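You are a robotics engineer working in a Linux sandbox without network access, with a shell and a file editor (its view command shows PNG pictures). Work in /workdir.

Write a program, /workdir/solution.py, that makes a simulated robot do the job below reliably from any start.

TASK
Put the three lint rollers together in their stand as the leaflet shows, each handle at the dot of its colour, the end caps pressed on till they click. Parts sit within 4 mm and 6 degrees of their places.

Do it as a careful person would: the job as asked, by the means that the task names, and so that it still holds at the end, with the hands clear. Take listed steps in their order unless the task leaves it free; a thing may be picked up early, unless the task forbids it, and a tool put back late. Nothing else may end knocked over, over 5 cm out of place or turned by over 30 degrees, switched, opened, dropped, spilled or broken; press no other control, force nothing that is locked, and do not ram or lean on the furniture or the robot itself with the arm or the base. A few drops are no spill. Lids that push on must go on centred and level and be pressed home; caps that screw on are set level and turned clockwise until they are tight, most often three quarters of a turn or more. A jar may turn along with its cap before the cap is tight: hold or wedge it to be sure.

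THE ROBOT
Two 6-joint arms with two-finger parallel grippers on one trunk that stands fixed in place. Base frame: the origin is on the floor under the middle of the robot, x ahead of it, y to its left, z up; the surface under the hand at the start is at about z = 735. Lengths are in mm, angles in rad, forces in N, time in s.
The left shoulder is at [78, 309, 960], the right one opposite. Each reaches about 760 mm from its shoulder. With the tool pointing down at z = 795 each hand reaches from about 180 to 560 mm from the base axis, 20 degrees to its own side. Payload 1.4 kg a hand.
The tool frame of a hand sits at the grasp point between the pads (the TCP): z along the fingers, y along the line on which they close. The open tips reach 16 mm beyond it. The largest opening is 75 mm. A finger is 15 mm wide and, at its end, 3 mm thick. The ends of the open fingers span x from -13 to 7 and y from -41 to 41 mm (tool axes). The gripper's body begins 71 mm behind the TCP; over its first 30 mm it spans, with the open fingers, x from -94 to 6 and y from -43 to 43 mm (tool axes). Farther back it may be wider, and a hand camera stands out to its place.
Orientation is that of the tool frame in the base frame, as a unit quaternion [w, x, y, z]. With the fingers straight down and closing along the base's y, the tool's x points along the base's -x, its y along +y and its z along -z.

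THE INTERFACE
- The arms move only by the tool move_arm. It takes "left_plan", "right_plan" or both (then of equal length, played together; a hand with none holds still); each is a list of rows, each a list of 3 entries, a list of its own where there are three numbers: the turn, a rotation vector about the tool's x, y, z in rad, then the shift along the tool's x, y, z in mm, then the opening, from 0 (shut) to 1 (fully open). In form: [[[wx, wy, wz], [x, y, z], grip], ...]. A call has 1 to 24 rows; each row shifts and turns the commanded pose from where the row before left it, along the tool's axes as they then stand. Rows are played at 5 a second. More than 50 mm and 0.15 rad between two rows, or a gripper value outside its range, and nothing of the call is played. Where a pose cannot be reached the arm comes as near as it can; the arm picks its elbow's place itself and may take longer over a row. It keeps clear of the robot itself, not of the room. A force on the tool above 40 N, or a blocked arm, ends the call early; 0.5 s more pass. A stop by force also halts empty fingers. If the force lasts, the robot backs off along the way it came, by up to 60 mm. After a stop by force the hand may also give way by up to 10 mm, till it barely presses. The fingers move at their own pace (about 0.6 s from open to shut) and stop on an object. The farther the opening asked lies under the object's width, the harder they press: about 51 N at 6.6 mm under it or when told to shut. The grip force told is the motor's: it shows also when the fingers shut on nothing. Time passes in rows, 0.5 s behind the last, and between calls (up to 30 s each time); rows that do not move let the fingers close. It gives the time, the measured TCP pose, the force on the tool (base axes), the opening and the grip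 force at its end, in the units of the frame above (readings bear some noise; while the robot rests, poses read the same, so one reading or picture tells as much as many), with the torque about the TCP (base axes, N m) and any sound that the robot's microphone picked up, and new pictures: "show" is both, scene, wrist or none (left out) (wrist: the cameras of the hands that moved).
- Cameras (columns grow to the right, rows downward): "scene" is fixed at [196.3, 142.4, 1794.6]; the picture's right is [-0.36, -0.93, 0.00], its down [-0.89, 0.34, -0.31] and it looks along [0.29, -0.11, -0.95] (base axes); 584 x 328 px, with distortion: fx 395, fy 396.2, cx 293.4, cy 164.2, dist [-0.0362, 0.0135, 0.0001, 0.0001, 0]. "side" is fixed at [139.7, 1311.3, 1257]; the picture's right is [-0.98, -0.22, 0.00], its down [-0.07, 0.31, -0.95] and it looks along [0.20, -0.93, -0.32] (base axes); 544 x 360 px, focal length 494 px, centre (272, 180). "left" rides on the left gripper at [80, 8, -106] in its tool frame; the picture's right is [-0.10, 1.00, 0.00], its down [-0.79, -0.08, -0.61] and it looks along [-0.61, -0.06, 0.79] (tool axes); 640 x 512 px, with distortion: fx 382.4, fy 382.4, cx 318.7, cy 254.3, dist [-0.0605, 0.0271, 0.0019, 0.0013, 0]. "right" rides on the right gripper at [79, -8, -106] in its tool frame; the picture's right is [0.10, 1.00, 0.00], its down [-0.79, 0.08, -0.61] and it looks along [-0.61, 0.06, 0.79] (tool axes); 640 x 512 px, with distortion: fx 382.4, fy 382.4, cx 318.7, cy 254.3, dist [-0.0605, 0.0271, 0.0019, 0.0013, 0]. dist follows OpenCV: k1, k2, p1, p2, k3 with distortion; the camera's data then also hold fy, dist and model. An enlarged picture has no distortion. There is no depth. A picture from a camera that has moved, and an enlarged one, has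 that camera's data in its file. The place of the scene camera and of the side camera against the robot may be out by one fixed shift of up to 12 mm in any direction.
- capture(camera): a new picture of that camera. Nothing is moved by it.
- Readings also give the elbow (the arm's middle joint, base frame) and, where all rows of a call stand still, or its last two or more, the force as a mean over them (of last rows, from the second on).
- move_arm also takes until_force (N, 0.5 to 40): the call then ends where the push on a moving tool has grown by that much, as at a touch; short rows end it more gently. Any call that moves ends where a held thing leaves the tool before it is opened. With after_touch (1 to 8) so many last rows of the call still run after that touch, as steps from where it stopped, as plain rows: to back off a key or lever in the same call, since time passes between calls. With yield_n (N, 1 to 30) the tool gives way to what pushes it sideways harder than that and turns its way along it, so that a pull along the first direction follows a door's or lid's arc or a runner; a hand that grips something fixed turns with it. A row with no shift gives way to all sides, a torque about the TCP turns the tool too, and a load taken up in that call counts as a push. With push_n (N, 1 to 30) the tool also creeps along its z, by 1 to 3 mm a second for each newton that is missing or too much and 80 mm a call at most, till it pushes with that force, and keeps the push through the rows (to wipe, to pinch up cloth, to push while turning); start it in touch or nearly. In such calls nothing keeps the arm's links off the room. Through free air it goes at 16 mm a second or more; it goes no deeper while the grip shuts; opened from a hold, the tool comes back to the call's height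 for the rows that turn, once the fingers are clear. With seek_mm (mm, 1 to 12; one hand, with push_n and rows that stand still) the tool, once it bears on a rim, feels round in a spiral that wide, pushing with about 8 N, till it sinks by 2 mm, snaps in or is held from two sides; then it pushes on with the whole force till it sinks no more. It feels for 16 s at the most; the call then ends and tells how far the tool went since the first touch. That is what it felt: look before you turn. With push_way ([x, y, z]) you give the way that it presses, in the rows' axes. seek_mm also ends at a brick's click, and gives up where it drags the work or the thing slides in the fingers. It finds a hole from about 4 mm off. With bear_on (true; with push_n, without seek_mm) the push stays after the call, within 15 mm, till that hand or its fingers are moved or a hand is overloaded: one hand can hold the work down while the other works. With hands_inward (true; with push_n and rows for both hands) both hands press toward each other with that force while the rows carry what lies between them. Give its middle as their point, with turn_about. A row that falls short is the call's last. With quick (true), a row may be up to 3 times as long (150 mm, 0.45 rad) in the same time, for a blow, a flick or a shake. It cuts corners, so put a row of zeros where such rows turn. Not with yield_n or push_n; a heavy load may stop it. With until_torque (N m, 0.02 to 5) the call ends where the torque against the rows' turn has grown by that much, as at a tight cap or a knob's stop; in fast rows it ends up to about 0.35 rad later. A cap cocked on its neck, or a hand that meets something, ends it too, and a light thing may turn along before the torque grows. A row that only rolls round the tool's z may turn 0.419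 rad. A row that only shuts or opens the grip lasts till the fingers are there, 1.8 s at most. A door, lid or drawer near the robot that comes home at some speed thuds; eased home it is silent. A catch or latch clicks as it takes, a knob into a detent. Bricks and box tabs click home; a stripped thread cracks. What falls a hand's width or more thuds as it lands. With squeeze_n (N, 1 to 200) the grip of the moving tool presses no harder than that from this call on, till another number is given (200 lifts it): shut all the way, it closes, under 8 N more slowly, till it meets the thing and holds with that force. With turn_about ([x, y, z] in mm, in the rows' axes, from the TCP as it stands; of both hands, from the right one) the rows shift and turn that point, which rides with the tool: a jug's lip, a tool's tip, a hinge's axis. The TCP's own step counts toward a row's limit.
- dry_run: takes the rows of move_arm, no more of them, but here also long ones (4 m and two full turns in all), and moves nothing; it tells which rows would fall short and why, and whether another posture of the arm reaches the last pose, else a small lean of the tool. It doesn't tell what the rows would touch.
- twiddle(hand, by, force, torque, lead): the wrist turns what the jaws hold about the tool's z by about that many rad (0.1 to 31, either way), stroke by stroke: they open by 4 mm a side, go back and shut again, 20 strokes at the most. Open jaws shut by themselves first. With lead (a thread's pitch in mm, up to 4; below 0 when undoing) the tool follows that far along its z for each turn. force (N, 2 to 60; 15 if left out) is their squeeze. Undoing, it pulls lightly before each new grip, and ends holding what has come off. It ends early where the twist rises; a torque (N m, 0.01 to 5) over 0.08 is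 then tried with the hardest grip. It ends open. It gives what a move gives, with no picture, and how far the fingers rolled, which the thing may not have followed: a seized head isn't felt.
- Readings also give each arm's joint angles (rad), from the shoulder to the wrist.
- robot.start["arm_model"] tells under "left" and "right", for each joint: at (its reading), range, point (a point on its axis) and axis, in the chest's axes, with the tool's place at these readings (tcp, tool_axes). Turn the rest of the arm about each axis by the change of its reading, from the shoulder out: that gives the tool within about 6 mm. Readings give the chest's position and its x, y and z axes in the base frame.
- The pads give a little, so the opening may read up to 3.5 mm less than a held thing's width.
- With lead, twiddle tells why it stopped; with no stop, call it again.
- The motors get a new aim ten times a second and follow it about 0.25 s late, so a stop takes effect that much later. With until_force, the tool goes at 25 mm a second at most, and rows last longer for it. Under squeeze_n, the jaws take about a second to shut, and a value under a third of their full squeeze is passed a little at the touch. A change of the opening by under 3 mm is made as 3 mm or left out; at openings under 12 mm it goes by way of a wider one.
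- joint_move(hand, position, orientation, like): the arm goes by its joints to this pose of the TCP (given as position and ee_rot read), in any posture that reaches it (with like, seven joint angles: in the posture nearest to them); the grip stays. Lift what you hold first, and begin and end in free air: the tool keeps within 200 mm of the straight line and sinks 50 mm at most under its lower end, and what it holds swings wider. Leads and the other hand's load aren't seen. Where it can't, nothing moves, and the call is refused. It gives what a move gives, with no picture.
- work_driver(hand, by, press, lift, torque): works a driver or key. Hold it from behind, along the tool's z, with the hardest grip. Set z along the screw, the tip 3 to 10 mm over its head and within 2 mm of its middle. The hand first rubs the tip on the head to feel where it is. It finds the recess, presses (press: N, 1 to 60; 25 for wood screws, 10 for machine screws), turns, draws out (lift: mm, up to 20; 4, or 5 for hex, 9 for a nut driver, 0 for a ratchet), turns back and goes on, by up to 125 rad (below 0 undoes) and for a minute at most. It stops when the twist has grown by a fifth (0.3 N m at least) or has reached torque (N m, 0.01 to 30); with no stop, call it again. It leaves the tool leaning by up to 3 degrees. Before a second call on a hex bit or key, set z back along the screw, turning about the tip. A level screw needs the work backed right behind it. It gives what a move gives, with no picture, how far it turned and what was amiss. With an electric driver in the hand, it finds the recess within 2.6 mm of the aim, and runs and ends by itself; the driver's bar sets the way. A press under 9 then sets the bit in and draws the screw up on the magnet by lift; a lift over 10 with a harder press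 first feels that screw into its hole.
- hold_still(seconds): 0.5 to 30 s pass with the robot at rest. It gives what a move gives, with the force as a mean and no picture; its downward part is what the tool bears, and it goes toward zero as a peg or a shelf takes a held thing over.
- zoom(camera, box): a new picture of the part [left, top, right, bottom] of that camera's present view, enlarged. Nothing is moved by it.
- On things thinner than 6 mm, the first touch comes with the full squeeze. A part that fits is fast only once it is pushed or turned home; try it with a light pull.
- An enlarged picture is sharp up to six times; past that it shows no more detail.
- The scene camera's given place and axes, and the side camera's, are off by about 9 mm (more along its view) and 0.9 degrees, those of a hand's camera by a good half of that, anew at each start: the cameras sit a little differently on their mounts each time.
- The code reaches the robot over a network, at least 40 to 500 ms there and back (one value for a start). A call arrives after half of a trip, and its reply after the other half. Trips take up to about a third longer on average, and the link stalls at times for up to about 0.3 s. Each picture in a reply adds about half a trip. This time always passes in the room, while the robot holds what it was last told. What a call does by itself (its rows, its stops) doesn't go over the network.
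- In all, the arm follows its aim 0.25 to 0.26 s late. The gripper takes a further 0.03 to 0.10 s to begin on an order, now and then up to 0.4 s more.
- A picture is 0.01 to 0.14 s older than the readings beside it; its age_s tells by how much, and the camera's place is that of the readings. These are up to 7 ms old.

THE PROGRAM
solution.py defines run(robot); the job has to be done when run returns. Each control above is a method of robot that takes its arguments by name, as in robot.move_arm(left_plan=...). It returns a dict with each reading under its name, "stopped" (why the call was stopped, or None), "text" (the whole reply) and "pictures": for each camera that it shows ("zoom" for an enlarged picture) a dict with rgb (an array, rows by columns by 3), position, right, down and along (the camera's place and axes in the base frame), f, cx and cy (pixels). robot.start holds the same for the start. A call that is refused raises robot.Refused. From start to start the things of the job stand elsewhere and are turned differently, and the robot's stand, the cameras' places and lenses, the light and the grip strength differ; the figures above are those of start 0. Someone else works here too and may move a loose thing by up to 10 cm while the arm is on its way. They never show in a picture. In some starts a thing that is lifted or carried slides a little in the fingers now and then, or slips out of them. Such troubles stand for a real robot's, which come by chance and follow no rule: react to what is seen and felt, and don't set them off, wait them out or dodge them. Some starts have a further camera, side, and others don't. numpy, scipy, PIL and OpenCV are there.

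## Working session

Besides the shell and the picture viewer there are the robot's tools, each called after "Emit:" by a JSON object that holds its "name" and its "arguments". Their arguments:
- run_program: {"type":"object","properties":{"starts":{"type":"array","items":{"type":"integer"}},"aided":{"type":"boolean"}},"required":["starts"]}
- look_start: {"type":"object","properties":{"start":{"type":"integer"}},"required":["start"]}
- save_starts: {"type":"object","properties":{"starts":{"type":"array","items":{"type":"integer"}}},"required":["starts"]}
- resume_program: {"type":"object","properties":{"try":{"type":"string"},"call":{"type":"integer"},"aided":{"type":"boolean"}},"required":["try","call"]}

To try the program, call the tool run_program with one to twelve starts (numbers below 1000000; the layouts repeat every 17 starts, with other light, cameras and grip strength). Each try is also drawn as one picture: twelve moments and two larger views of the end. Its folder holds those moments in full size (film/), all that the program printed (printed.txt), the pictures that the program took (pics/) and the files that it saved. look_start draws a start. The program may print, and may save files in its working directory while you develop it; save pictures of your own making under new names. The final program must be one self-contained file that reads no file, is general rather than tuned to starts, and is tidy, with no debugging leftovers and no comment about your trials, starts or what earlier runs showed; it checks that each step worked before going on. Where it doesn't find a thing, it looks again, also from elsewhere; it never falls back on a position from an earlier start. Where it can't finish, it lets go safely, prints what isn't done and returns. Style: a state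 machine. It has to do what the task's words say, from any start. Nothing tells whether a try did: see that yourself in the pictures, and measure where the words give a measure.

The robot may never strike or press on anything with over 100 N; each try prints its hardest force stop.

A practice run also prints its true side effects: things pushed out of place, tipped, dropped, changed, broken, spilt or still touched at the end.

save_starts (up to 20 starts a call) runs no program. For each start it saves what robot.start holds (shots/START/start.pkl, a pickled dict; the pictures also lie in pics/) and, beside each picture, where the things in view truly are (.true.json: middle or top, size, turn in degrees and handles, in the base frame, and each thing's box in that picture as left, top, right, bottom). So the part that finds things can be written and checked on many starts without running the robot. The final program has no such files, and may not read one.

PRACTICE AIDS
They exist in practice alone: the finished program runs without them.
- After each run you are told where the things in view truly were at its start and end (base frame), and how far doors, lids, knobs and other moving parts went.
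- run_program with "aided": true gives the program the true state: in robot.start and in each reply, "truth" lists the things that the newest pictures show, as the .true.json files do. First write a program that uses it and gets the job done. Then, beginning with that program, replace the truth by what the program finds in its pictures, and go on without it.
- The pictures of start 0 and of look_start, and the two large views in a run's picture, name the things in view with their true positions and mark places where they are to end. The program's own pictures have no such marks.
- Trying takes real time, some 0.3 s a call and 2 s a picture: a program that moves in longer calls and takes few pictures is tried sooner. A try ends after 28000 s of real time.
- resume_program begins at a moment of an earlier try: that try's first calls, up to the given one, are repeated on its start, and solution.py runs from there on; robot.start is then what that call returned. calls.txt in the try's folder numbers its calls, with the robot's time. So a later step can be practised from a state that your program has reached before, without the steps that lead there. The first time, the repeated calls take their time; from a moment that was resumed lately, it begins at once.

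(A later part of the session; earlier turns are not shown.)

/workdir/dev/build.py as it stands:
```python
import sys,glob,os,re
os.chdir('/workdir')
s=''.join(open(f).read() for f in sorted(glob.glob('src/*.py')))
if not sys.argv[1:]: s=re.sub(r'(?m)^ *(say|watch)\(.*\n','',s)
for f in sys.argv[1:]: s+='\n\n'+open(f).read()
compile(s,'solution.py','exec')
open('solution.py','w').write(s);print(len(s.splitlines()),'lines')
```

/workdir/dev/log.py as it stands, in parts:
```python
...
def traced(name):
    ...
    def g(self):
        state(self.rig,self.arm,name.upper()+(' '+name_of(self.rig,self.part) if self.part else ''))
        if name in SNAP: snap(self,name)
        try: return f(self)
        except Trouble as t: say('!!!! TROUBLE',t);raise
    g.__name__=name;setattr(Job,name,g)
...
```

```bash
cd /workdir; cp solution.py tmp/solution_049.py; ls runs/049_start1004; head -c 1500 runs/049_start1004/calls.txt; echo; grep -c . runs/049_start1004/calls.txt; grep -n -i "left the tool\|thud\|stopped" runs/049_start10*/calls.txt | cut -c1-260 | head -40
```

```text
calls.txt
film
film.png
pics
printed.txt
solution.py
1 0.8 s joint_move
2 4.9 s move_arm
3 5.8 s joint_move
4 9.1 s move_arm
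5 9.2 s zoom
6 9.4 s zoom
7 9.6 s zoom
8 9.8 s zoom
9 10.1 s zoom
10 10.3 s zoom
11 10.5 s zoom
12 10.7 s zoom
13 10.9 s zoom
14 11.1 s zoom
15 11.3 s zoom
16 11.5 s zoom
17 11.7 s zoom
18 11.9 s zoom
19 12.1 s zoom
20 12.4 s zoom
21 12.6 s zoom
22 12.8 s zoom
23 23.1 s capture
24 36.0 s capture
25 37.5 s joint_move
26 41.4 s move_arm
27 41.5 s capture
28 42.1 s capture
29 43.5 s joint_move
30 45.2 s move_arm
31 45.3 s capture
32 45.7 s capture
33 47.1 s joint_move
34 48.9 s move_arm
35 49.1 s capture
36 50.2 s joint_move
37 52.4 s move_arm
38 52.6 s capture
39 54.4 s move_arm
40 54.5 s capture
41 56.6 s move_arm
42 58.8 s move_arm
43 60.3 s move_arm
44 60.4 s capture
45 61.8 s move_arm
46 68.2 s move_arm
47 69.4 s hold_still
48 70.5 s hold_still
49 71.6 s hold_still
50 73.1 s move_arm
51 75.5 s move_arm
52 76.7 s hold_still
53 77.8 s hold_still
54 78.9 s hold_still
55 83.0 s move_arm
56 83.2 s capture
57 85.0 s move_arm
58 89.7 s move_arm
59 89.8 s capture
60 90.1 s zoom
61 91.4 s move_arm
62 91.5 s zoom
63 93.0 s move_arm
64 94.5 s move_arm
65 96.6 s move_arm
66 96.7 s capture
67 99.0 s joint_move
68 100.7 s move_arm
69 100.9 s capture
70 102.7 s move_arm
71 102.8 s capture
72 104.5 s move_arm
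73 106.0 s move_arm
74 106.1 s capture
75 108.3 s move_arm
76 109.9 s move_arm
77 110.1 s capture
78 111.1 s joint_move
79 113.6 s move_arm
80 113.8 s capture
81 114.9 s joint_move
82 116.0 s move_arm
83 116.1 s c
555
```

```bash
cd /workdir; for r in runs/04[4-7]_*; do if [ -f $r/dev.txt ]; then echo "$r $(grep -c 'RAISE_HANDLE' $r/dev.txt) $(grep 'TROUBLE' $r/dev.txt | sed 's/!!!! TROUBLE//' | cut -c1-45 | tr '\n' ';')"; fi; done | cut -c1-260
```

```text
runs/046_start102 4  the handle has slipped out of the fingers;
runs/046_start33 2  the handle is not where it was put; there is no way to take a spool; there is no way to take a spool; there is no way to take a spool; there is no way to take a spool; there is no way to take a spool; there is no way to take a spool;
runs/046_start45 3 
runs/046_start46 3  the stand is not where it was; there is no way to take a spool; there is no way to take a spool; there is no way to take a spool; there is no way to take a spool; there is no way to take a spool; there is no way to take a spool;
runs/046_start47 4  the handle has slipped out of the fingers;
runs/046_start48 3  a handle is not where it was;
runs/046_start49 3  a refill is not where it was;
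runs/046_start50 2 
runs/046_start51 4  the handle has slipped out of the fingers;
runs/046_start52 3 
runs/046_start90 2 
runs/046_start99 4  the handle has slipped out of the fingers; the handle is not where it was put;
runs/047_start33 4  a handle did not turn between the fingers; a handle did not turn between the fingers;
runs/047_start46 3  a handle is not where it was;
runs/047_start53 3  a handle is not where it was; the spool does not go on;
runs/047_start54 3  a handle is not where it was; the left arm was stopped on its way: stopped; the left arm was stopped on its way: stopped; the cap does not go on; the cap does not go on; the cap does not go on; the cap does not go on;
runs/047_start55 3 
runs/047_start56 2  no free way for the left arm;
runs/047_start57 3 
runs/047_start58 3 
runs/047_start59 3  the cap does not go on; the left arm was stopped on its way: stopped; no free way for the left arm; no free way for the left arm;
runs/047_start60 3 
runs/047_start61 4  the handle has slipped out of the fingers; a cap is not where it was;
runs/047_start62 3 
```

```bash
cd /workdir; for r in 046_start102 046_start47 046_start51 046_start99 047_start61 047_start33; do echo == $r; grep -B12 -m2 "TROUBLE.*\(slipped\|did not turn\)" runs/$r/dev.txt | grep -v "^ *settle" | cut -c1-230; done
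```

```text
== 046_start102
#159 t244.6 CHOOSE handle2 l [468. 148. 989.] p20 o 23.90 g 0.10 F [ 1.  -0.5 -0.3] 
   plan handle1 [518. 468. 744.] 43.77 left pitch 30 yaw 3  cpu 0.34
#159 t244.6 FETCH handle1 l [468. 148. 989.] p20 o 23.90 g 0.10 F [ 1.  -0.5 -0.3] 
     v162 handle1 True [157 0.90 u0.74 s2] [ 0.3  0.1  0.2  0.1 -0.2  0.1]
     v165 fingers True [72 1.00 u1.00 s1] [-0.1 -0.   0.  -0.   0.1 -0. ]
     v165 handle1 True [111 0.99 u0.91 s4] [ 1.2 -0.1  0.5 -0.   0.   0.1]
     v167 handle1 True [96 0.83 u0.56 s0] [-0.2 -0.   0.  -0.  -0.1  0. ]
     v170 handle1 True [97 0.87 u0.41 s2] [-0.4  0.2  0.   0.  -0.1  0.1]
   pinch 7.40 8.00 [0.1, 0.2, 0.1, 0.3]
   pinch 7.25 7.80 [1.4, 1.6, 2.2, 2.0]
#180 t279.2 RAISE_HANDLE handle1 l [593. 472. 753.] p30 o 7.80 g 2.00 F [-1.1  1.2  1.8] | in hand [21.8 -0.  -1.9] a121 tilt 90.3 true [-7.1  0.5  0. ]
!!!! TROUBLE the handle has slipped out of the fingers
== 046_start47
#99 t147.5 FETCH handle1 l [ 324.  256. 1001.] p21 o 23.80 g 0.10 F [ 2.1 -0.7  1. ] 
     v102 handle1 True [179 0.92 u0.85 s1] [-0.   0.  -0.8  0.   0.1  0. ]
     v102 handle0 True [181 0.92 u0.81 s4] [-0.1  0.3  0.4 -0.  -0.1  0. ]
     v105 fingers True [72 1.00 u1.00 s1] [-0.   0.   0.1  0.1  0.1  0. ]
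     v105 handle1 True [84 0.99 u0.94 s1] [ 0.7 -0.2  0.4 -0.   0.1  0. ]
     v107 handle1 True [87 1.00 u1.00 s0] [-0.1 -0.1  0.2  0.  -0.   0. ]
     v114 handle1 True [87 1.00 u1.00 s1] [-0.2 -0.2  0.4 -0.   0.1  0. ]
   pinch 7.55 7.80 [0.8, 0.5, 1.1, 1.0]
   pinch 7.40 7.80 [0.9, 1.1, 1.2, 0.6]
   pinch 7.25 7.60 [2.1, 2.4, 2.2, 2.2]
#129 t199.9 RAISE_HANDLE handle1 l [410. 469. 756.] p0 o 7.60 g 2.20 F [ 0.  -0.1  0.2] | in hand [25.1  0.1 11.7] a90 tilt 90.1 true [-4.6 -8.4  0. ]
!!!! TROUBLE the handle has slipped out of the fingers
== 046_start51
#207 t279.3 CHOOSE handle0 l [466. 160. 995.] p20 o 24.00 g 0.00 F [ 3.  -0.8  0. ] 
   plan handle1 [517. 477. 744.] 40.62 left pitch 22 yaw 4  cpu 0.39
#207 t279.3 FETCH handle1 l [466. 160. 995.] p20 o 24.00 g 0.00 F [ 3.  -0.8  0. ] 
     v210 handle1 True [159 0.89 u0.71 s3] [ 1.1 -0.4 -0.7  0.2  0.   0.1]
     v213 fingers True [72 1.00 u1.00 s4] [-0.2 -0.   0.1  0.   0.1 -0. ]
     v213 handle1 True [70 0.79 u0.53 s1] [70 0.79 u0.48 s0] [-0.1  0.1  0.   0.   0.2 -0. ]
     v215 handle1 True [68 0.76 u0.59 s1] [68 0.76 u0.59 s1] [-0.1 -0.2 -0.1  0.1  0.1 -0. ]
     v227 handle1 True [67 0.75 u0.61 s1] [67 0.75 u0.61 s1] [ 0.4  0.1  0.1 -0.  -0.1  0. ]
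   pinch 7.25 7.70 [37.0, 0.0, 1.0, 1.2]
   pinch 7.40 7.70 [1.0, 1.6, 1.8, 1.2]
#237 t321.5 RAISE_HANDLE handle1 l [590. 480. 752.] p21 o 7.70 g 1.20 F [-0.4  0.4  0.7] | in hand [19.4  0.1  1.7] a111 tilt 90.2 true [-7.3 -9.4 -0. ]
!!!! TROUBLE the handle has slipped out of the fingers
== 046_start99
   plan handle1 [376. 367. 744.] 48.39 left pitch 30 yaw -5  cpu 0.10
#87 t116.7 FETCH handle1 l [316. 161. 990.] p20 o 23.80 g 0.10 F [ 1.6 -0.9 -0.1] 
     v90 handle1 True [159 0.89 u0.69 s1] [ 0.7  0.4  1.1 -0.2 -0.1  0.1]
     v90 handle0 True [125 0.81 u0.58 s1] [-0.1 -0.1 -0.   0.   0.2 -0.1]
     v93 fingers True [68 0.94 u0.77 s1] [-0.1 -0.1  0.1  0.1  0.1 -0.1]
     v93 handle1 True [82 0.90 u0.77 s1] [ 0.3 -0.4 -0.5  0.  -0.   0. ]
     v95 handle1 True [98 0.91 u0.51 s1] [-0.4 -0.1 -0.   0.1  0.1 -0. ]
     v98 handle1 True [101 0.94 u0.27 s5] [101 0.94 u0.27 s5] [-0.7  0.1 -0.   0.  -0.2  0. ]
   pinch 7.85 8.10 [1.2, 0.8, 0.5, 0.5]
   pinch 7.70 8.50 [1.5, 2.0, 1.6, 2.1]
#108 t146.1 RAISE_HANDLE handle1 l [449. 362. 753.] p29 o 8.50 g 2.10 F [-0.5 -0.3  3.2] | in hand [20.4  0.1 -1. ] a120 tilt 90.2 true [ -4.  -11.6   0.1]
!!!! TROUBLE the handle has slipped out of the fingers
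== 047_start61
#187 t293.0 CHOOSE handle1 l [427. 211. 994.] p21 o 24.00 g 0.00 F [ 0.1  0.5 -0.8] 
   plan handle0 [483. 521. 744.] 33.96 left pitch 22 yaw 0  cpu 0.35
#187 t293.0 FETCH handle0 l [427. 211. 994.] p21 o 24.00 g 0.00 F [ 0.1  0.5 -0.8] 
     v190 handle0 True [178 0.94 u0.84 s3] [-0.9  0.   0.9  0.   0.  -0. ]
     v193 fingers True [71 0.99 u0.94 s0] [-0.  -0.   0.1  0.   0.1  0. ]
     v193 handle0 True [74 0.80 u0.56 s0] [-0.  -0.1 -0.1  0.   0.1 -0. ]
     v195 handle0 True [91 0.86 u0.59 s2] [ 0.3  0.2 -0.5 -0.   0.2 -0. ]
     v201 handle0 True [91 0.83 u0.60 s4] [ 0.8  0.2  0.6 -0.1 -0.   0.1]
   pinch 7.40 7.80 [2.0, 2.0, 1.1, 2.2]
#206 t323.8 RAISE_HANDLE handle0 l [556. 520. 753.] p22 o 7.80 g 2.20 F [-0.4  0.9 -0.7] | in hand [20.9 -0.1  1.9] a112 tilt 90.1 true [-0.7  1.1  0.1]
     v209 handle0 False [23 0.22 u0.05 s6] [28 0.24 u0.00 s9] [-0.9 -1.7 16.1  0.4  0.8  0.9]
!!!! TROUBLE the handle has slipped out of the fingers
== 047_start33
     v93 handle1 True [63 0.71 u0.32 s11] [63 0.71 u0.32 s11] [ 0.5 -0.1  0.1 -0.1  0.5  0. ]
   pinch 7.70 8.20 [0.2, 0.1, 0.7, 0.2]
   pinch 7.55 8.20 [0.2, 0.3, 0.0, 0.3]
   pinch 7.40 7.00 [39.2, 38.6, 39.5, 39.1]
   pinch 7.55 8.20 [0.0, 0.4, 0.0, 0.0]
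   pinch 7.40 7.00 [38.5, 39.1, 38.7, 39.1]
   pinch 7.55 8.20 [0.4, 0.5, 0.4, 0.0]
   pinch 7.40 7.40 [2.9, 3.3, 3.1, 3.2]
   pinch 7.55 7.40 [3.5, 2.9, 2.8, 3.2]
   pinch 7.70 7.40 [2.6, 2.5, 2.7, 3.3]
#138 t197.2 RAISE_HANDLE handle1 l [446. 405. 753.] p21 o 7.40 g 3.30 F [-0.3 -0.3  0.5] | in hand [20.8 -0.3  2.1] a111 tilt 90.1 true [-3.2  3.9  0.1]
     v140 handle1 True [67 0.93 u0.01 s15] [65 0.96 u0.67 s10] [ 1.6 49.6  7.9 19.8 -0.7  0.7]
!!!! TROUBLE a handle did not turn between the fingers
--
   pinch 7.85 7.80 [0.8, 1.2, 1.0, 0.8]
   pinch 7.70 7.80 [1.0, 0.8, 0.3, 0.4]
   pinch 7.55 7.80 [0.6, 0.8, 0.5, 0.7]
   pinch 7.40 7.80 [1.0, 0.5, 0.8, 1.1]
   pinch 7.25 7.00 [39.0, 40.3, 0.2, 39.5]
   pinch 7.40 7.80 [0.0, 1.6, 1.8, 1.6]
   pinch 7.25 12.10 [39.9, 39.1, 0.1, 0.5]
   pinch 7.40 7.80 [1.0, 0.8, 0.7, 1.5]
   pinch 7.25 7.40 [39.2, 39.1, 3.6, 3.8]
   pinch 7.40 7.80 [2.9, 2.8, 2.2, 2.9]
#290 t400.0 RAISE_HANDLE handle1 l [441. 410. 754.] p14 o 7.80 g 2.90 F [-0.5 -0.4 -0.2] | in hand [18.9 -0.   6.1] a105 tilt 90.5 true [-3.2  2.3  0.2]
     v292 handle1 None [44 0.51 u0.10 s43] [40 0.68 u0.07 s24] [ -3.  108.3  -2.2  34.9   0.8   0.5]
!!!! TROUBLE a handle did not turn between the fingers
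```

```bash
cd /workdir; cat src/d_model.py; cat dev/pinch.sh; cat tmp/t5.py
```

```text
# ---------------------------------------------------------------- the model of the scene

class Frame:
    """A pose against a parent frame. Its error is a twist in the filter's state."""

    def __init__(self, T, parent=None):
        self.T, self.parent, self.J, self.at = T, parent, np.eye(6), None

    @property
    def pose(self):
        return self.parent.pose @ self.T if self.parent else self.T

    def correct(self, d):
        self.T = self.T @ twist(d)


class Filter:
    """An iterated Kalman filter over a tree of frames."""

    def __init__(self):
        self.frames, self.P = [], np.zeros((0, 0))

    def add(self, frame, cov):
        frame.at = slice(len(self.P), len(self.P) + len(cov))
        self.frames.append(frame)
        self.P = block_diag(self.P, cov)
        return frame

    def loosen(self, at, cov):
        self.P[at, at] += cov

    def forget(self, at, cov):
        self.P[at], self.P[:, at] = 0, 0
        self.loosen(at, cov)

    def jacobian(self, frame):
        J, below = np.zeros((6, len(self.P))), np.eye(4)
        while frame:
            J[:, frame.at] = adjoint(inv(below)) @ frame.J
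            below, frame = frame.T @ below, frame.parent
        return J

    def between(self, a, b):
        """The pose of b in a, and how it changes with the state."""
        T = inv(a.pose) @ b.pose
        return T, self.jacobian(b) - adjoint(inv(T)) @ self.jacobian(a)

    def doubt(self, a, b):
        H = self.between(a, b)[1]
        return H @ self.P @ H.T

    def attach(self, frame, parent):
        frame.T, H = self.between(parent, frame)
        frame.parent = parent
        self.P[frame.at] = H @ self.P
        self.P[:, frame.at] = self.P @ H.T

    def observe(self, a, b, T, info, slope=np.zeros(6)):
        """Takes in that b lies at T in a, with this information matrix."""
        done = np.zeros(len(self.P))
        for _ in range(3):
            guess, H = self.between(a, b)
            PH = self.P @ H.T
            gain = PH @ np.linalg.inv(np.eye(6) + info @ H @ PH)
            step = gain @ (slope - info @ (untwist(inv(T) @ guess) - H @ done)) - done
            for frame in self.frames:
                frame.correct(step[frame.at])
            done += step
        self.P -= gain @ info @ PH.T
        self.P = (self.P + self.P.T) / 2


class Arm(Frame):
    """The tool's frame. The joints: base yaw, shoulder, elbow, wrist pitch, wrist yaw, roll."""

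    LOW = np.array([-2.58, -1.535, 0.4, -1.535, 0.035, -2.059])
    HIGH = np.array([3.02, 2.059, 3.054, 1.535, 3.106, 2.059])
    REST = np.array([0, 0, 90, 90, 90, 0]) * DEG
    AXES = np.eye(3)[[2, 1, 1, 1, 0, 2]]
    LINKS = np.array([(20, 0, 0), (0, 0, 264), (245, 0, 60), (0, 0, -74), (0, 0, 0), (-44, 0, -166.3)])
    LEADS = np.outer((1, -1), (0.27, 0.9, 0.55, 0.3, 0.35, 0.35)) * DEG
    light_gap, light_force = 7.7, 2.0    # the opening to ask for, and the grip force, at which the fingers barely hold a rod
    STIFFNESS = np.array([80, 80, 80, 12.5, 12.5, 12.5]) * 1000    # N mm per rad
    # Errors of each joint: jitter, offset, gain, backlash and sag; then of each link's length.
    ERRORS = np.r_[np.array([[0.04] * 6, [2, 2, 2, 3.5, 3, 3.5], [0.6] * 6, [0.12] * 6, [0.5] * 6]).ravel() * DEG,
                   [1.0] * 6]

    def __init__(self, name, side):
        self.mount = shift(60, 300 * side, 960)
        super().__init__(np.eye(4), Frame(self.mount))
        self.name, self.side, self.signs = name, side, np.array([-side, 1, 1, 1, side, side], float)
        self.errors, self.play, self.q = np.zeros(36), np.zeros(6), None
        self.way = np.ones(6)
        self.leads = self.LEADS.copy()
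        self.aim = self.bracket = self.camera = self.held = self.home = None
        self.calibrated = False
        self.grip, self.opening = 1.0, OPEN

    def chain(self, q, stretch=np.zeros(6)):
        """The frames of the six joints and the tool, against the arm's base."""
        frames, T = [], np.eye(4)
        for axis, angle, link, extra in zip(self.AXES, (q - self.REST) * self.signs, self.LINKS, stretch):
            frames.append(T @ pose(rot(axis * angle)))
            T = frames[-1] @ shift(*(link + extra * unit(link)))
        return np.array(frames), T @ pose(DOWN)

    def nominal(self, q):
        return self.mount @ self.chain(q)[1]

    def inverse(self, T):
        """The joint angles that read as the pose T, or None."""
        wrist = apply(inv(self.mount) @ T, (-44, 0, -166.3))
        yaw = heading(wrist)
        R = rot(-yaw * UP) @ T[:3, :3]
        lean = np.arctan2(-R[0, 2], -R[2, 2])
        x, z = np.hypot(*wrist[:2]) + 74 * np.sin(lean) - 20, wrist[2] + 74 * np.cos(lean)
        fore = np.hypot(245, 60)
        cosine = (x * x + z * z - 264 ** 2 - fore ** 2) / (2 * 264 * fore)
        if abs(cosine) >= 1:
            return None
        bend = np.arccos(cosine)
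        shoulder = np.arctan2(x, z) - np.arctan2(fore * np.sin(bend), 264 + fore * cosine)
        elbow = bend + np.arctan2(60, 245) - np.pi / 2
        R = rot([0, -lean, 0]) @ R @ DOWN
        angles = (yaw, shoulder, elbow, lean - shoulder - elbow,
                  np.arctan2(-R[1, 2], R[2, 2]), np.arctan2(-R[0, 1], R[0, 0]))
        return self.REST + self.signs * angles

    def actual(self, q):
        """Where the tool truly is against the base at these readings, and how that changes with the errors."""
        frames, T = self.chain(q)
        axes = np.einsum("nij,nj->ni", frames[:, :3, :3], self.AXES) * self.signs[:, None]
        sag = np.cross(axes, T[:3, 3] - frames[:, :3, 3])[:, 2] / 400
        causes = np.hstack([np.diag(cause) for cause in (np.ones(6), np.ones(6), q - self.REST, self.play, sag)])
        frames, T = self.chain(q + causes @ self.errors[:30], self.errors[30:])
        axes = np.einsum("nij,nj->ni", frames[:, :3, :3], self.AXES) * self.signs[:, None]
        turns = np.hstack([np.cross(frames[:, :3, 3], axes), axes]).T
        stretches = np.hstack([np.einsum("nij,nj->ni", frames[:, :3, :3], unit(self.LINKS)), np.zeros((6, 3))]).T
        return T, adjoint(inv(T)) @ np.hstack([turns @ causes, stretches])

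    def at_joints(self, q):
        return self.parent.T @ self.actual(q)[0]

    def limbs(self, q):
        """The shapes of the upper arm, the forearm and the hand, with their poses at these joint angles."""
        frames = self.parent.T @ self.chain(q)[0]
        return [(UPPER_ARM, frames[1]), (FOREARM, frames[2]), (hand_shape(round(self.opening)), self.at_joints(q))]

    @property
    def lead(self):
        """How far the command has to run ahead of each joint, the way it last went."""
        return np.where(self.way > 0, *self.LEADS)

    @property
    def fine_lead(self):
        """The same for small, slow moves, as learnt from those so far."""
        return np.where(self.way > 0, *self.leads)

    def solve(self, T, rounds=3):
        """The readings at which the tool truly has the pose T, or None."""
        q = self.inverse(T)
        for _ in range(rounds):
            if q is not None:
                q = self.inverse(self.nominal(q) @ inv(self.at_joints(q)) @ T)
        return q

    def reach(self, T):
        q = self.solve(T)
        if self.margin(q) < 0.02:
            raise Trouble(f"a pose is out of the {self.name} arm's reach")
        return q

    def learn(self, before, driven):
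        """Corrects the leads by how far from their command the joints that were driven, or crept, have come to rest."""
        crept = ~driven & (np.abs(self.q - before) > 0.1 * DEG)
        self.way = np.where(crept, np.sign(self.q - before), self.way)
        error = np.clip(self.inverse(self.aim) - self.q - self.fine_lead, -0.8 * DEG, 0.8 * DEG) * (driven | crept)
        self.leads += np.where(self.way == [[1], [-1]], 0.4, 0.25) * error
        self.leads = np.clip(self.leads, self.LEADS - 0.9 * DEG, self.LEADS + 0.9 * DEG)

    def levers(self, point):
        """How a point of the tool moves with each joint."""
        here = apply(self.pose, point)
        return np.array([apply(self.at_joints(self.q + d), point) - here for d in 1e-4 * np.eye(6)]).T * 1e4

    def steps(self, start, goal, step):
        """Poses on the way between two joint angles, at most step mm apart."""
        start, goal = np.clip([start, goal], self.LOW + 0.01, self.HIGH - 0.01)
        for count in itertools.count(1 + int(np.abs(goal - start).max() / 0.14)):
            poses = [self.nominal(q) for q in np.linspace(start, goal, count + 1)]
            rows = np.array([untwist(inv(a) @ b) for a, b in zip(poses, poses[1:])])
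            if (np.linalg.norm(rows.reshape(-1, 2, 3), axis=2) < (step, min(step * 0.006, 0.14))).all():
                return poses[1:]

    def margin(self, q):
        """How far the joints are from their limits, and from where the robot keeps the hand off its trunk."""
        if q is None:
            return -1.0
        return min((q - self.LOW).min(), (self.HIGH - q).min(), (hand_shape(50).gap(TRUNK.cloud, self.nominal(q)) - 8) / 80)

    def correct(self, d):
        self.errors += d
        self.T, self.J = self.actual(self.q)


class Part(Frame):
    """A thing on the table, in a hand, or in its place on the stand."""

    def __init__(self, kind, parent):
        super().__init__(np.eye(4), parent)
        self.kind, self.shape = kind, SHAPES[kind]
        self.lost, self.sought, self.tints, self.failures = True, False, None, 0

    @property
    def middle(self):
        return apply(self.pose, self.shape.centre)

    @property
    def upright(self):
        return self.pose[2, 2] > 0.9

    def about(self, frame, mm, degrees):
        """The covariance of the part's twist for shifts and turns along the axes of this pose."""
        A = adjoint(inv(self.pose) @ frame)
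        return A @ spread(mm, degrees) @ A.T

    def on_table(self, mm, degrees):
        return self.about(pose(p=self.middle), (mm, mm, 0.2), (0.2, 0.2, degrees))

    def slack(self):
        """How it may have moved unseen: down and round between the fingers, across the table, or within its seat."""
        if isinstance(self.parent, Arm):
            tool = self.parent.pose
            return self.about(pose(rot(heading(tool[:3, 1]) * UP), apply(tool, (0, 0, 6))), (0.6, 0.8, 6), (5, 2, 2))
        if not isinstance(self.parent, Part):
            return self.on_table(5, 4)
        return spread((0.5, 0.5, 0.3), (0.3, 0.3, 2))
for d in /workdir/runs/$1*; do echo $d; grep -E "pinch|RAISE_HANDLE|slipped|BRING handle|STAND_HANDLE|PUT_BACK|light hold" $d/dev.txt | python3 -c "
import sys,re
n=0
for l in sys.stdin:
    if 'pinch' in l: n+=1;last=l.split('pinch')[1].strip()
    elif 'TROUBLE' in l: print('   ',l[:60].strip())
    elif 'in hand' in l:
        m=re.search(r'(\w+) \w+ [lr] .* (p\d+) .*in hand (.*?) tilt (\S+)',l)
        if m[1]=='RAISE_HANDLE': print(chr(32),n,'%.1f'%(sum(eval(last[last.index(chr(91)):]))/4),m[2],end=chr(32));n=0
        elif m[1]=='STAND_HANDLE': print(m[2],m[3],end=chr(32))
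        else: print('->',m[1],m[2],m[3],m[4])
" | tr -s ' '; done
import re,glob,sys,numpy as np
rows=[]
for f in sorted(sum((glob.glob(f'runs/{p}*/dev.txt') for p in sys.argv[1:]),[])):
    L=open(f).read().split('\n')
    for i,l in enumerate(L):
        if 'RAISE_HANDLE' in l:
            F=eval(L[i-1][L[i-1].index('['):]) if 'pinch' in L[i-1] else [0]
            a0=int(re.search(r' a(-?\d+) ',l)[1]);hand=re.search(r'in hand \[(.*?)\]',l)[1].split()
            res='?'
            for m in L[i+1:i+14]:
                if 'TROUBLE' in m: res=m[13:40];break
                if 'watch' in m: res='a'+re.search(r' a(-?\d+) tilt (\S+)',m)[1]+' tilt '+re.search(r' a(-?\d+) tilt (\S+)',m)[2];break
            rows.append((round(np.mean(F),2),min(F),a0,f.split('/')[1],res,re.search(r' o (\S+)',l)[1]))
rows.sort()
print(len(rows))
for lo,hi in ((0,1.7),(1.7,2),(2,2.3),(2.3,2.6),(2.6,2.9),(2.9,9)):
    r=[x for x in rows if lo<=x[0]<hi];print(lo,hi,len(r),'slips',[(x[2],x[3][4:]) for x in r if 'slip' in x[4]],'odd',[(x[0],x[2],x[3],x[4]) for x in r if 'slip' not in x[4] and not(x[4][0]=='a' and x[4][1].isdigit() and float(x[4].split()[-1])<6)])
```

```bash
cd /workdir; python3 tmp/t5.py 03 04 | cut -c1-900; ls runs/049_start1007/pics | head; ls runs/049_start1007/pics | wc -l; for s in 1000 1001 1004 1006 1007 1010 1011; do echo == $s; python3 - <<EOF
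L=[l.split() for l in open('runs/049_start$s/calls.txt')]
out=[];i=0
while i<len(L):
    if L[i][3]=='hold_still':
        j=i
        while j<len(L) and L[j][3] in('hold_still','move_arm'): j+=1
        k=max(m for m in range(i,j) if L[m][3]=='hold_still')
        out.append(f"{L[i][0]}-{L[k][0]}(n{sum(L[m][3]=='hold_still' for m in range(i,j))//3}) then "+''.join(x[3][0] for x in L[k+1:k+12]))
        i=j
    else: i+=1
print('\n'.join(out))
EOF
done
```

```text
000_left.json
000_left.png
000_right.json
000_right.png
000_scene.json
000_scene.png
000_side.json
000_side.png
006_zoom.json
006_zoom.png
410
== 1000
44-61(n4) then mchhhmmmmjm
64-66(n1) then mmmmjmzzzzz
102-104(n1) then mcmmczmzmmm
162-189(n6) then mchhhmmjmzz
192-194(n1) then mmjmzzzzzzz
229-306(n16) then mmjmzzzzzzz
342-384(n9) then mcmmczmzmmm
443-520(n16) then mmjmzzzzzzz
548-548(n0) then cmmcmmhhhmm
555-592(n8) then mcmmczmzmmm
== 1001
49-76(n6) then mcmmczmzmmm
139-181(n9) then mcmmczmzmmm
239-256(n4) then mchhhmmjmzz
259-261(n1) then mmjmzzzzzzz
292-314(n5) then mcmmczmzmmm
400-400(n0) then cjmcmchcmcm
407-407(n0) then cmcmmmmmmjm
436-436(n0) then cmcmmmmmmjm
466-466(n0) then cmmmmmjmcjm
632-632(n0) then cmchcmmcjmc
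636-636(n0) then cmmcjmcmcmc
== 1004
47-54(n2) then mcmmczmzmmm
109-116(n2) then mcmmczmzmmm
177-179(n1) then mchhhmmjmzz
182-184(n1) then mmjmzzzzzzz
221-223(n1) then mcmmczmzmmm
389-389(n0) then cmmcjmcmcmc
471-471(n0) then cjmcmcmmcmm
== 1006
106-168(n13) then mchhhmmmmjm
171-173(n1) then mmmmjmzzzzz
240-257(n4) then mcmmczmzmmm
315-342(n6) then mchhhmmjmzz
345-347(n1) then mmjmzzzzzzz
381-418(n8) then mcmmczmzmmm
500-500(n0) then cmjmzzzzzzz
538-555(n4) then mcmmczmzmmm
== 1007
60-62(n1) then mchhhmmjmzz
65-67(n1) then mmjmzzzzzzz
117-129(n3) then mchcmmczmzm
132-132(n0) then cmmczmzmzmm
204-221(n4) then mchhhmmjmzz
224-226(n1) then mmjmzzzzzzz
260-267(n2) then mcmmczmzmmm
296-296(n0) then cmcmcmmmmmm
335-337(n1) then mcmmczmzmmm
454-454(n0) then cmcmmcjmcmc
511-511(n0) then cmcmmcjmcmc
581-581(n0) then cmmcjmcmcmc
== 1010
46-73(n6) then mcmmczmzmmm
149-176(n6) then mchhhmmjmzz
179-181(n1) then mmjmzzzzzzz
219-221(n1) then mcmmczmzmmm
264-264(n0) then cjmcjmcmcmm
280-282(n1) then mcmmczmzmmm
472-472(n0) then ccjmcmcmcmm
488-488(n0) then cmcmcmmmmmm
== 1011
43-45(n1) then mcmmczmzmmm
102-119(n4) then mmchhhmmjmz
123-125(n1) then mmjmzzzzzzz
160-167(n2) then mcmmczmzmzm
230-252(n5) then mchhhmmmmjm
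255-257(n1) then mmmmjmzzzzz
293-300(n2) then mcmmczmzmzm
334-334(n0) then cmcmmmmmcmcTraceback (most recent call last):
  File "/workdir/tmp/t5.py", line 7, in <module>
    F=eval(L[i-1][L[i-1].index('['):]) if 'pinch' in L[i-1] else [0]
                  ~~~~~~~~~~~~^^^^^
ValueError: substring not found
```

```bash
cd /workdir; python3 tmp/t5.py 04 | cut -c1-1200; python3 dev/build.py dev/log.py; cat tmp/resume
```

```text
141
0 1.7 17 slips [(111, 'start51'), (104, 'start29'), (97, 'start0')] odd [(np.float64(1.5), 98, '041_start32', 'a46 tilt 6.9'), (np.float64(1.58), 105, '040_start27', 'a47 tilt 6.9'), (np.float64(1.68), 112, '041_start0', 'a46 tilt 6.1')]
1.7 2 31 slips [(104, 'start23'), (90, 'start33'), (121, 'start102'), (120, 'start99'), (112, 'start61'), (111, 'start0'), (105, 'start26')] odd [(np.float64(1.8), 112, '040_start27', 'a47 tilt 7.0'), (np.float64(1.83), 105, '047_start33', 'a46 tilt 6.3'), (np.float64(1.92), 136, '047_start54', 'a49 tilt 10.0')]
2 2.3 29 slips [(112, 'start45'), (105, 'start26'), (90, 'start47'), (95, 'start23')] odd [(np.float64(2.0), 89, '047_start60', 'a46 tilt 7.2'), (np.float64(2.08), 90, '046_start33', 'a47 tilt 6.9'), (np.float64(2.15), 106, '040_start20', 'a45 tilt 6.0'), (np.float64(2.17), 105, '047_start62', 'a47 tilt 7.2'), (np.float64(2.22), 90, '047_start33', 'a48 tilt 8.1'), (np.float64(2.22), 90, '040_start0', 'a47 tilt 7.3'), (np.float64(2.25), 90, '046_start90', 'a49 tilt 8.5')]
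2.3 2.6 47 slips [(98, 'start33'), (112, 'start0')] odd [(np.float64(2.3), 105, '041_start20', 'a48 tilt 8.2'), (np.float64(2.3), 105, '046_start102', 'a46 tilt 6.5'), (np.float64(2.3), 112, '047_start59', 'a46 tilt 6.2'), (np.float64(2.35), 88, '040_start26', 'a63 tilt 23.6'), (np.float64(2.4), 90, '046_start47', 'a46 tilt 6.8'), (np.float64(2.4), 111, '041_start33', 'a49 tilt 8.7'), (np.float64(2.4), 112, '041_start20', 'a72 tilt 32.9'), (np.float64(2.42), 111, '046_start99', 'a50 tilt 9.9'), (np.float64(2.43), 105, '047_start58', 'a50 tilt 10.2'), (np.float64(2.43), 127, '047_start59', 'a47 tilt 7.0'), (np.float64(2.47), 111, '041_start32', 'a46 tilt 7.0'), (np.float64(2.47), 112, '041_start31', 'a47 tilt 6.6'), (np.float64(2.5), 112, '047_start61', 'a47 tilt 6.9'), (np.float64(2.5), 112, '047_start54', 'a49 tilt 9.5'), (np.float64(2.52), 90, '041_start33', 'a60 tilt 20.5'), (np.float64(2.52), 98, '047_start53', 'a47 tilt 7.5'), (np.float64(2.58), 105, '041_start41', 'a48 tilt 8.1'), (np.float64(2.58), 105, '047_start59', 'a47 tilt 7.6'), (np.float64(2.58), 112, '041_start45', 'a47 tilt 6.8')]
2.6 2.9 15 slips [] odd [(np.float64(2.62), 104, '047_start54', 'a47 tilt 8.1'), (np.float64(2.65), 120, '041_start31', 'a51 tilt 10.9'), (np.float64(2.7), 105, '047_start33', 'a handle did not turn betwe'), (np.float64(2.72), 112, '046_start48', 'a49 tilt 8.8'), (np.float64(2.75), 108, '040_start20', 'a51 tilt 12.2'), (np.float64(2.75), 80, '046_start99', 'a48 tilt 8.3'), (np.float64(2.78), 111, '047_start33', 'a handle did not turn betwe'), (np.float64(2.78), 112, '046_start33', 'a69 tilt 29.2'), (np.float64(2.82), 112, '040_start21', 'a46 tilt 6.3'), (np.float64(2.88), 104, '046_start45', 'a58 tilt 18.1')]
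2.9 9 2 slips [] odd [(np.float64(2.92), 120, '040_start25', 'a73 tilt 32.9'), (np.float64(2.95), 120, '046_start99', 'a76 tilt 36.3')]
2043 lines
/workdir/runs/047_start54/job0586_recover.pkl
```

Emit:
{"name": "resume_program", "arguments": {"try": "047_start54", "call": 586, "aided": true}}

```text
start 54: the program ran to its end; ended at 1025 s after 147 calls; force stops 0; side effects: none; picture: runs/050_start54/film.png
truly, at the start (base frame, mm): roller stand middle [485.0, 210.0, 758.0], turned -90.0 degrees; red roller handle middle [476.0, 458.0, 744.0], turned -91.0 degrees; roller spool middle [399.0, 320.0, 774.0], turned 65.0 degrees; sticky refill middle [395.0, 226.0, 772.0], turned 161.0 degrees; yellow roller handle middle [477.0, 524.0, 744.0], turned -91.0 degrees; roller spool middle [559.0, 260.0, 774.0], turned -91.0 degrees; sticky refill middle [438.0, -96.0, 772.0], turned 146.0 degrees; blue roller handle middle [477.0, 387.0, 744.0], turned -87.0 degrees; roller spool middle [311.0, 189.0, 774.0], turned 163.0 degrees; sticky refill middle [611.0, -146.0, 772.0], turned -160.0 degrees; roller end cap middle [399.0, 143.0, 741.0], turned 32.0 degrees; roller end cap middle [312.0, 72.0, 741.0], turned 119.0 degrees; roller end cap middle [359.0, -53.0, 741.0], turned -33.0 degrees; pot lid middle [375.0, -200.0, 740.0], turned -90.0 degrees; pot lid middle [450.0, -200.0, 740.0], turned -90.0 degrees; bottle cap middle [375.0, -270.0, 747.0], turned -90.0 degrees
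truly, at the end (base frame, mm): roller stand middle [485.0, 210.0, 758.0], turned -90.0 degrees; red roller handle middle [492.0, 282.0, 828.0], turned -90.0 degrees; roller spool middle [493.0, 210.0, 864.0], turned 48.0 degrees; sticky refill middle [493.0, 281.0, 865.0], turned 164.0 degrees; yellow roller handle middle [493.0, 210.0, 828.0], turned -90.0 degrees; roller spool middle [493.0, 282.0, 864.0], turned -47.0 degrees; sticky refill middle [492.0, 210.0, 865.0], turned 133.0 degrees; blue roller handle middle [493.0, 139.0, 828.0], turned -90.0 degrees; roller spool middle [494.0, 139.0, 864.0], turned -138.0 degrees; sticky refill middle [494.0, 139.0, 865.0], turned -117.0 degrees; roller end cap middle [492.0, 282.0, 911.0], turned 47.0 degrees; roller end cap middle [493.0, 139.0, 911.0], turned -49.0 degrees; roller end cap middle [493.0, 210.0, 911.0], turned 41.0 degrees; toothbrush handle middle [360.0, -560.0, 770.0], turned -90.0 degrees; lip balm middle [355.0, -630.0, 766.0], turned -90.0 degrees; night cream pot middle [355.0, -413.0, 750.0], turned -90.0 degrees
All three rollers are together in their stand.
```

```bash
cd /workdir; grep -v "^     v\|settle" runs/050_start54/dev.txt | cut -c1-200 | head -60
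```

```text
#586 t812.8 RECOVER cap1 l [412. 136. 914.] p17 o 8.00 g 0.10 F [-1.7  0.6 -1.9] | in hand [-1.1  0.1 10.9] a15 tilt 2.4
#587 t814.4 SURVEY cap1 l [400. 145. 961.] p18 o 0.10 g 0.10 F [-0.5  0.1 -2.1] 
   find cap1 True [394. 105. 742.] [0.98 0.96 0.91 0.84 0.56]
#605 t818.8 CHOOSE cap1 l [ 189.  562. 1005.] p14 o 0.10 g 0.30 F [0.7 2.1 0.7] 
   plan cap0 [361. -51. 741.] 38.55 left pitch 22 yaw -79  cpu 1.65
#605 t818.8 FETCH cap0 l [ 189.  562. 1005.] p14 o 0.10 g 0.30 F [0.7 2.1 0.7] 
#615 t841.5 LIFT cap0 l [361. -47. 755.] p22 o 34.60 g 35.70 F [-0.8  1.3  2.3] | in hand [ 1.   0.  12.4] a22 tilt 0.2
#617 t843.1 BRING cap0 l [361. -47. 787.] p22 o 34.60 g 35.60 F [ 0.9 -0.1 -1.4] | in hand [ 1.   0.  12.2] a23 tilt 0.7
#620 t848.5 INSERT cap0 l [491. 214. 963.] p23 o 34.60 g 35.40 F [-2.8  1.  -1. ] | in hand [ 0.9  0.  12.3] a23 tilt 0.3 off [0.  0.7] h199.6
#630 t860.7   watch l [492. 213. 940.] p23 o 34.60 g 35.50 F [-1.5  0.3  0.1] | in hand [ 1.   0.  12.2] a23 tilt 0.1 off [0.8 0.3] h177.1
#631 t862.7   watch l [492. 213. 925.] p21 o 34.60 g 35.10 F [ 0.6 -0.4  1. ] | in hand [ 1.   0.  12.2] a23 tilt 1.9 off [0.1 0.4] h162.2
#631 t862.7 PRESS cap0 l [492. 213. 925.] p21 o 34.60 g 35.10 F [ 0.6 -0.4  1. ] | in hand [ 1.   0.  12.2] a23 tilt 1.9 off [0.1 0.4] h162.2
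   push 10 []
#632 t864.7   watch l [493. 213. 926.] p21 o 34.60 g 35.20 F [-1.  -0.3  0.2] | in hand [ 1.   0.  12.2] a23 tilt 1.7 off [1.1 0.3] h162.7
   push 15 []
#633 t867.1   watch l [493. 213. 926.] p21 o 34.60 g 35.00 F [ 2.3 -0.8  2.7] | in hand [ 1.   0.  12.2] a23 tilt 1.5 off [ 1.8 -0.1] h162.8
   push 19 []
#634 t869.8   watch l [494. 213. 926.] p21 o 34.60 g 35.00 F [-1.1  0.6  1.3] | in hand [ 1.   0.  12.2] a23 tilt 1.5 off [ 2.1 -0.3] h162.6
   push 23 []
#635 t872.6   watch l [494. 212. 926.] p22 o 34.60 g 35.00 F [-2.2  1.3 -0.3] | in hand [ 1.   0.  12.2] a23 tilt 1.3 off [ 2.8 -0.4] h162.6
   #636 move_arm None | heard: snap
   push 26 ['snap']
#636 t875.8   watch l [494. 212. 924.] p21 o 34.60 g 34.70 F [-0.3 -0.1  2.1] | in hand [ 1.   0.  12.2] a23 tilt 1.4 off [ 2.7 -0.4] h161.4
#636 t875.8 SEAT cap0 l [494. 212. 924.] p21 o 34.60 g 34.70 F [-0.3 -0.1  2.1] | in hand [ 1.   0.  12.2] a23 tilt 1.4 off [ 2.7 -0.4] h161.4
#636 t875.8   watch l [494. 212. 924.] p21 o 34.60 g 34.70 F [-0.3 -0.1  2.1] | in hand [ 1.   0.  12.2] a23 tilt 1.4 off [ 2.7 -0.4] h161.4
#638 t879.2 CHECK cap0 l [474. 217. 979.] p22 o 51.70 g 0.20 F [-1.4 -0.3 -1.6] 
   sits -0.36
#641 t881.2 CHOOSE cap0 l [414. 219. 994.] p20 o 51.70 g 0.10 F [ 1.8 -0.7  0.2] 
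   plan cap1 [394. 105. 742.] 33.50 right pitch 46 yaw 50 [371. -10. 754.] cpu 1.63
#643 t887.4 FETCH cap1 r [ 178. -559. 1008.] p16 o 54.50 g 0.10 F [ 0.2 -0.3  0.2] 
#657 t910.5 LIFT cap1 r [392. 103. 752.] p46 o 34.60 g 39.30 F [-0.5 -1.1  3.4] | in hand [ 4.   0.  13.3] a-134 tilt 179.8
#659 t912.3 SET_DOWN cap1 r [390. 103. 786.] p46 o 34.60 g 38.80 F [-0.5 -0.5 -1. ] | in hand [ 3.5  0.2 14.1] a-134 tilt 179.8
#662 t918.3 RELEASE cap1 r [370. -11. 792.] p37 o 34.60 g 39.00 F [-0.4 -0.2  0. ] | in hand [ 3.5  0.2 14. ] a-134 tilt 97.7
#663 t920.9   watch r [373. -11. 762.] p37 o 34.60 g 39.60 F [-2.   0.3  1.2] | in hand [ 3.5  0.2 14. ] a-134 tilt 97.7
#666 t924.7 CHOOSE cap1 r [404. -33. 811.] p36 o 51.70 g 0.10 F [-4.1 -0.7  1.6] 
   plan cap1 [372.  -1. 753.] 33.30 right pitch 15 yaw -40 [374.  -8. 746.] cpu 1.08
#666 t924.7 FETCH cap1 r [404. -33. 811.] p36 o 51.70 g 0.10 F [-4.1 -0.7  1.6] 
#678 t942.8 LIFT cap1 r [371.   2. 764.] p15 o 35.00 g 38.10 F [ 0.  -0.1  0.1] | in hand [ 0.9 -0.  10.8] a-75 tilt 90.0
#680 t944.3 SET_DOWN cap1 r [371.   2. 797.] p15 o 35.00 g 38.00 F [-0.3  0.3 -1.1] | in hand [ 0.7 -0.  10.5] a-75 tilt 90.1
#683 t947.8 RELEASE cap1 r [377.  -9. 789.] p34 o 35.00 g 38.20 F [-1.2  0.2 -0.3] | in hand [ 0.9 -0.  10.3] a-75 tilt 40.3
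#684 t950.4   watch r [373. -11. 762.] p35 o 35.00 g 37.70 F [0.4 0.6 0.8] | in hand [ 0.9 -0.  10.3] a-75 tilt 39.8
#687 t953.8 CHOOSE cap1 r [399. -34. 809.] p35 o 52.00 g 0.00 F [-1.9 -0.9 -0.3] 
   plan cap1 [375. -13. 741.] 37.18 left pitch 22 yaw -95  cpu 1.76
#689 t962.4 FETCH cap1 l [ 185.  560. 1002.] p14 o 51.70 g 0.00 F [-0.1  0.9  0.4] 
#700 t981.1 LIFT cap1 l [377.  -9. 754.] p22 o 34.80 g 37.90 F [0.5 1.  0.2] | in hand [ 0.2  0.  11.4] a22 tilt 0.1
#702 t982.6 BRING cap1 l [375.  -9. 786.] p22 o 34.80 g 36.80 F [ 0.7  0.2 -2.1] | in hand [ 0.1  0.  11.5] a22 tilt 0.6
#705 t987.9 INSERT cap1 l [489. 140. 961.] p23 o 34.80 g 37.70 F [-2.8  1.  -0.7] | in hand [ 0.2  0.1 11.3] a22 tilt 0.2 off [-1.6 -1.9] h199.0
#712 t996.0   watch l [491. 142. 937.] p23 o 34.80 g 37.50 F [0.5 0.1 0.6] | in hand [ 0.2  0.1 11.2] a23 tilt 0.2 off [ 0.6 -0.2] h175.3
#713 t998.0   watch l [491. 142. 924.] p21 o 34.80 g 37.40 F [-0.4 -0.1  0.7] | in hand [ 0.2  0.1 11.2] a23 tilt 1.4 off [ 0.2 -0.1] h162.4
#713 t998.0 PRESS cap1 l [491. 142. 924.] p21 o 34.80 g 37.40 F [-0.4 -0.1  0.7] | in hand [ 0.2  0.1 11.2] a23 tilt 1.4 off [ 0.2 -0.1] h162.4
   push 10 []
#714 t1000.0   watch l [492. 141. 925.] p21 o 34.80 g 37.20 F [ 0.  -1.1  2.1] | in hand [ 0.2  0.1 11.2] a23 tilt 1.1 off [ 1.6 -0.2] h162.8
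   push 15 []
#715 t1002.4   watch l [492. 141. 925.] p21 o 34.80 g 37.90 F [ 1.8 -0.5  1.1] | in hand [ 0.2  0.1 11.2] a23 tilt 1.1 off [ 1.4 -0.5] h162.7
   push 19 []
#716 t1005.1   watch l [493. 141. 924.] p22 o 34.80 g 36.80 F [-3.5  0.9 -0.3] | in hand [ 0.2  0.1 11.2] a23 tilt 0.9 off [ 2.3 -0.9] h162.5
   #717 move_arm None | heard: snap
   push 23 ['snap']
#717 t1008.3   watch l [492. 141. 924.] p21 o 34.80 g 37.70 F [0.7 0.2 1.7] | in hand [ 0.2  0.1 11.2] a23 tilt 1.2 off [ 1.  -0.3] h161.7
#717 t1008.3 SEAT cap1 l [492. 141. 924.] p21 o 34.80 g 37.70 F [0.7 0.2 1.7] | in hand [ 0.2  0.1 11.2] a23 tilt 1.2 off [ 1.  -0.3] h161.7
```

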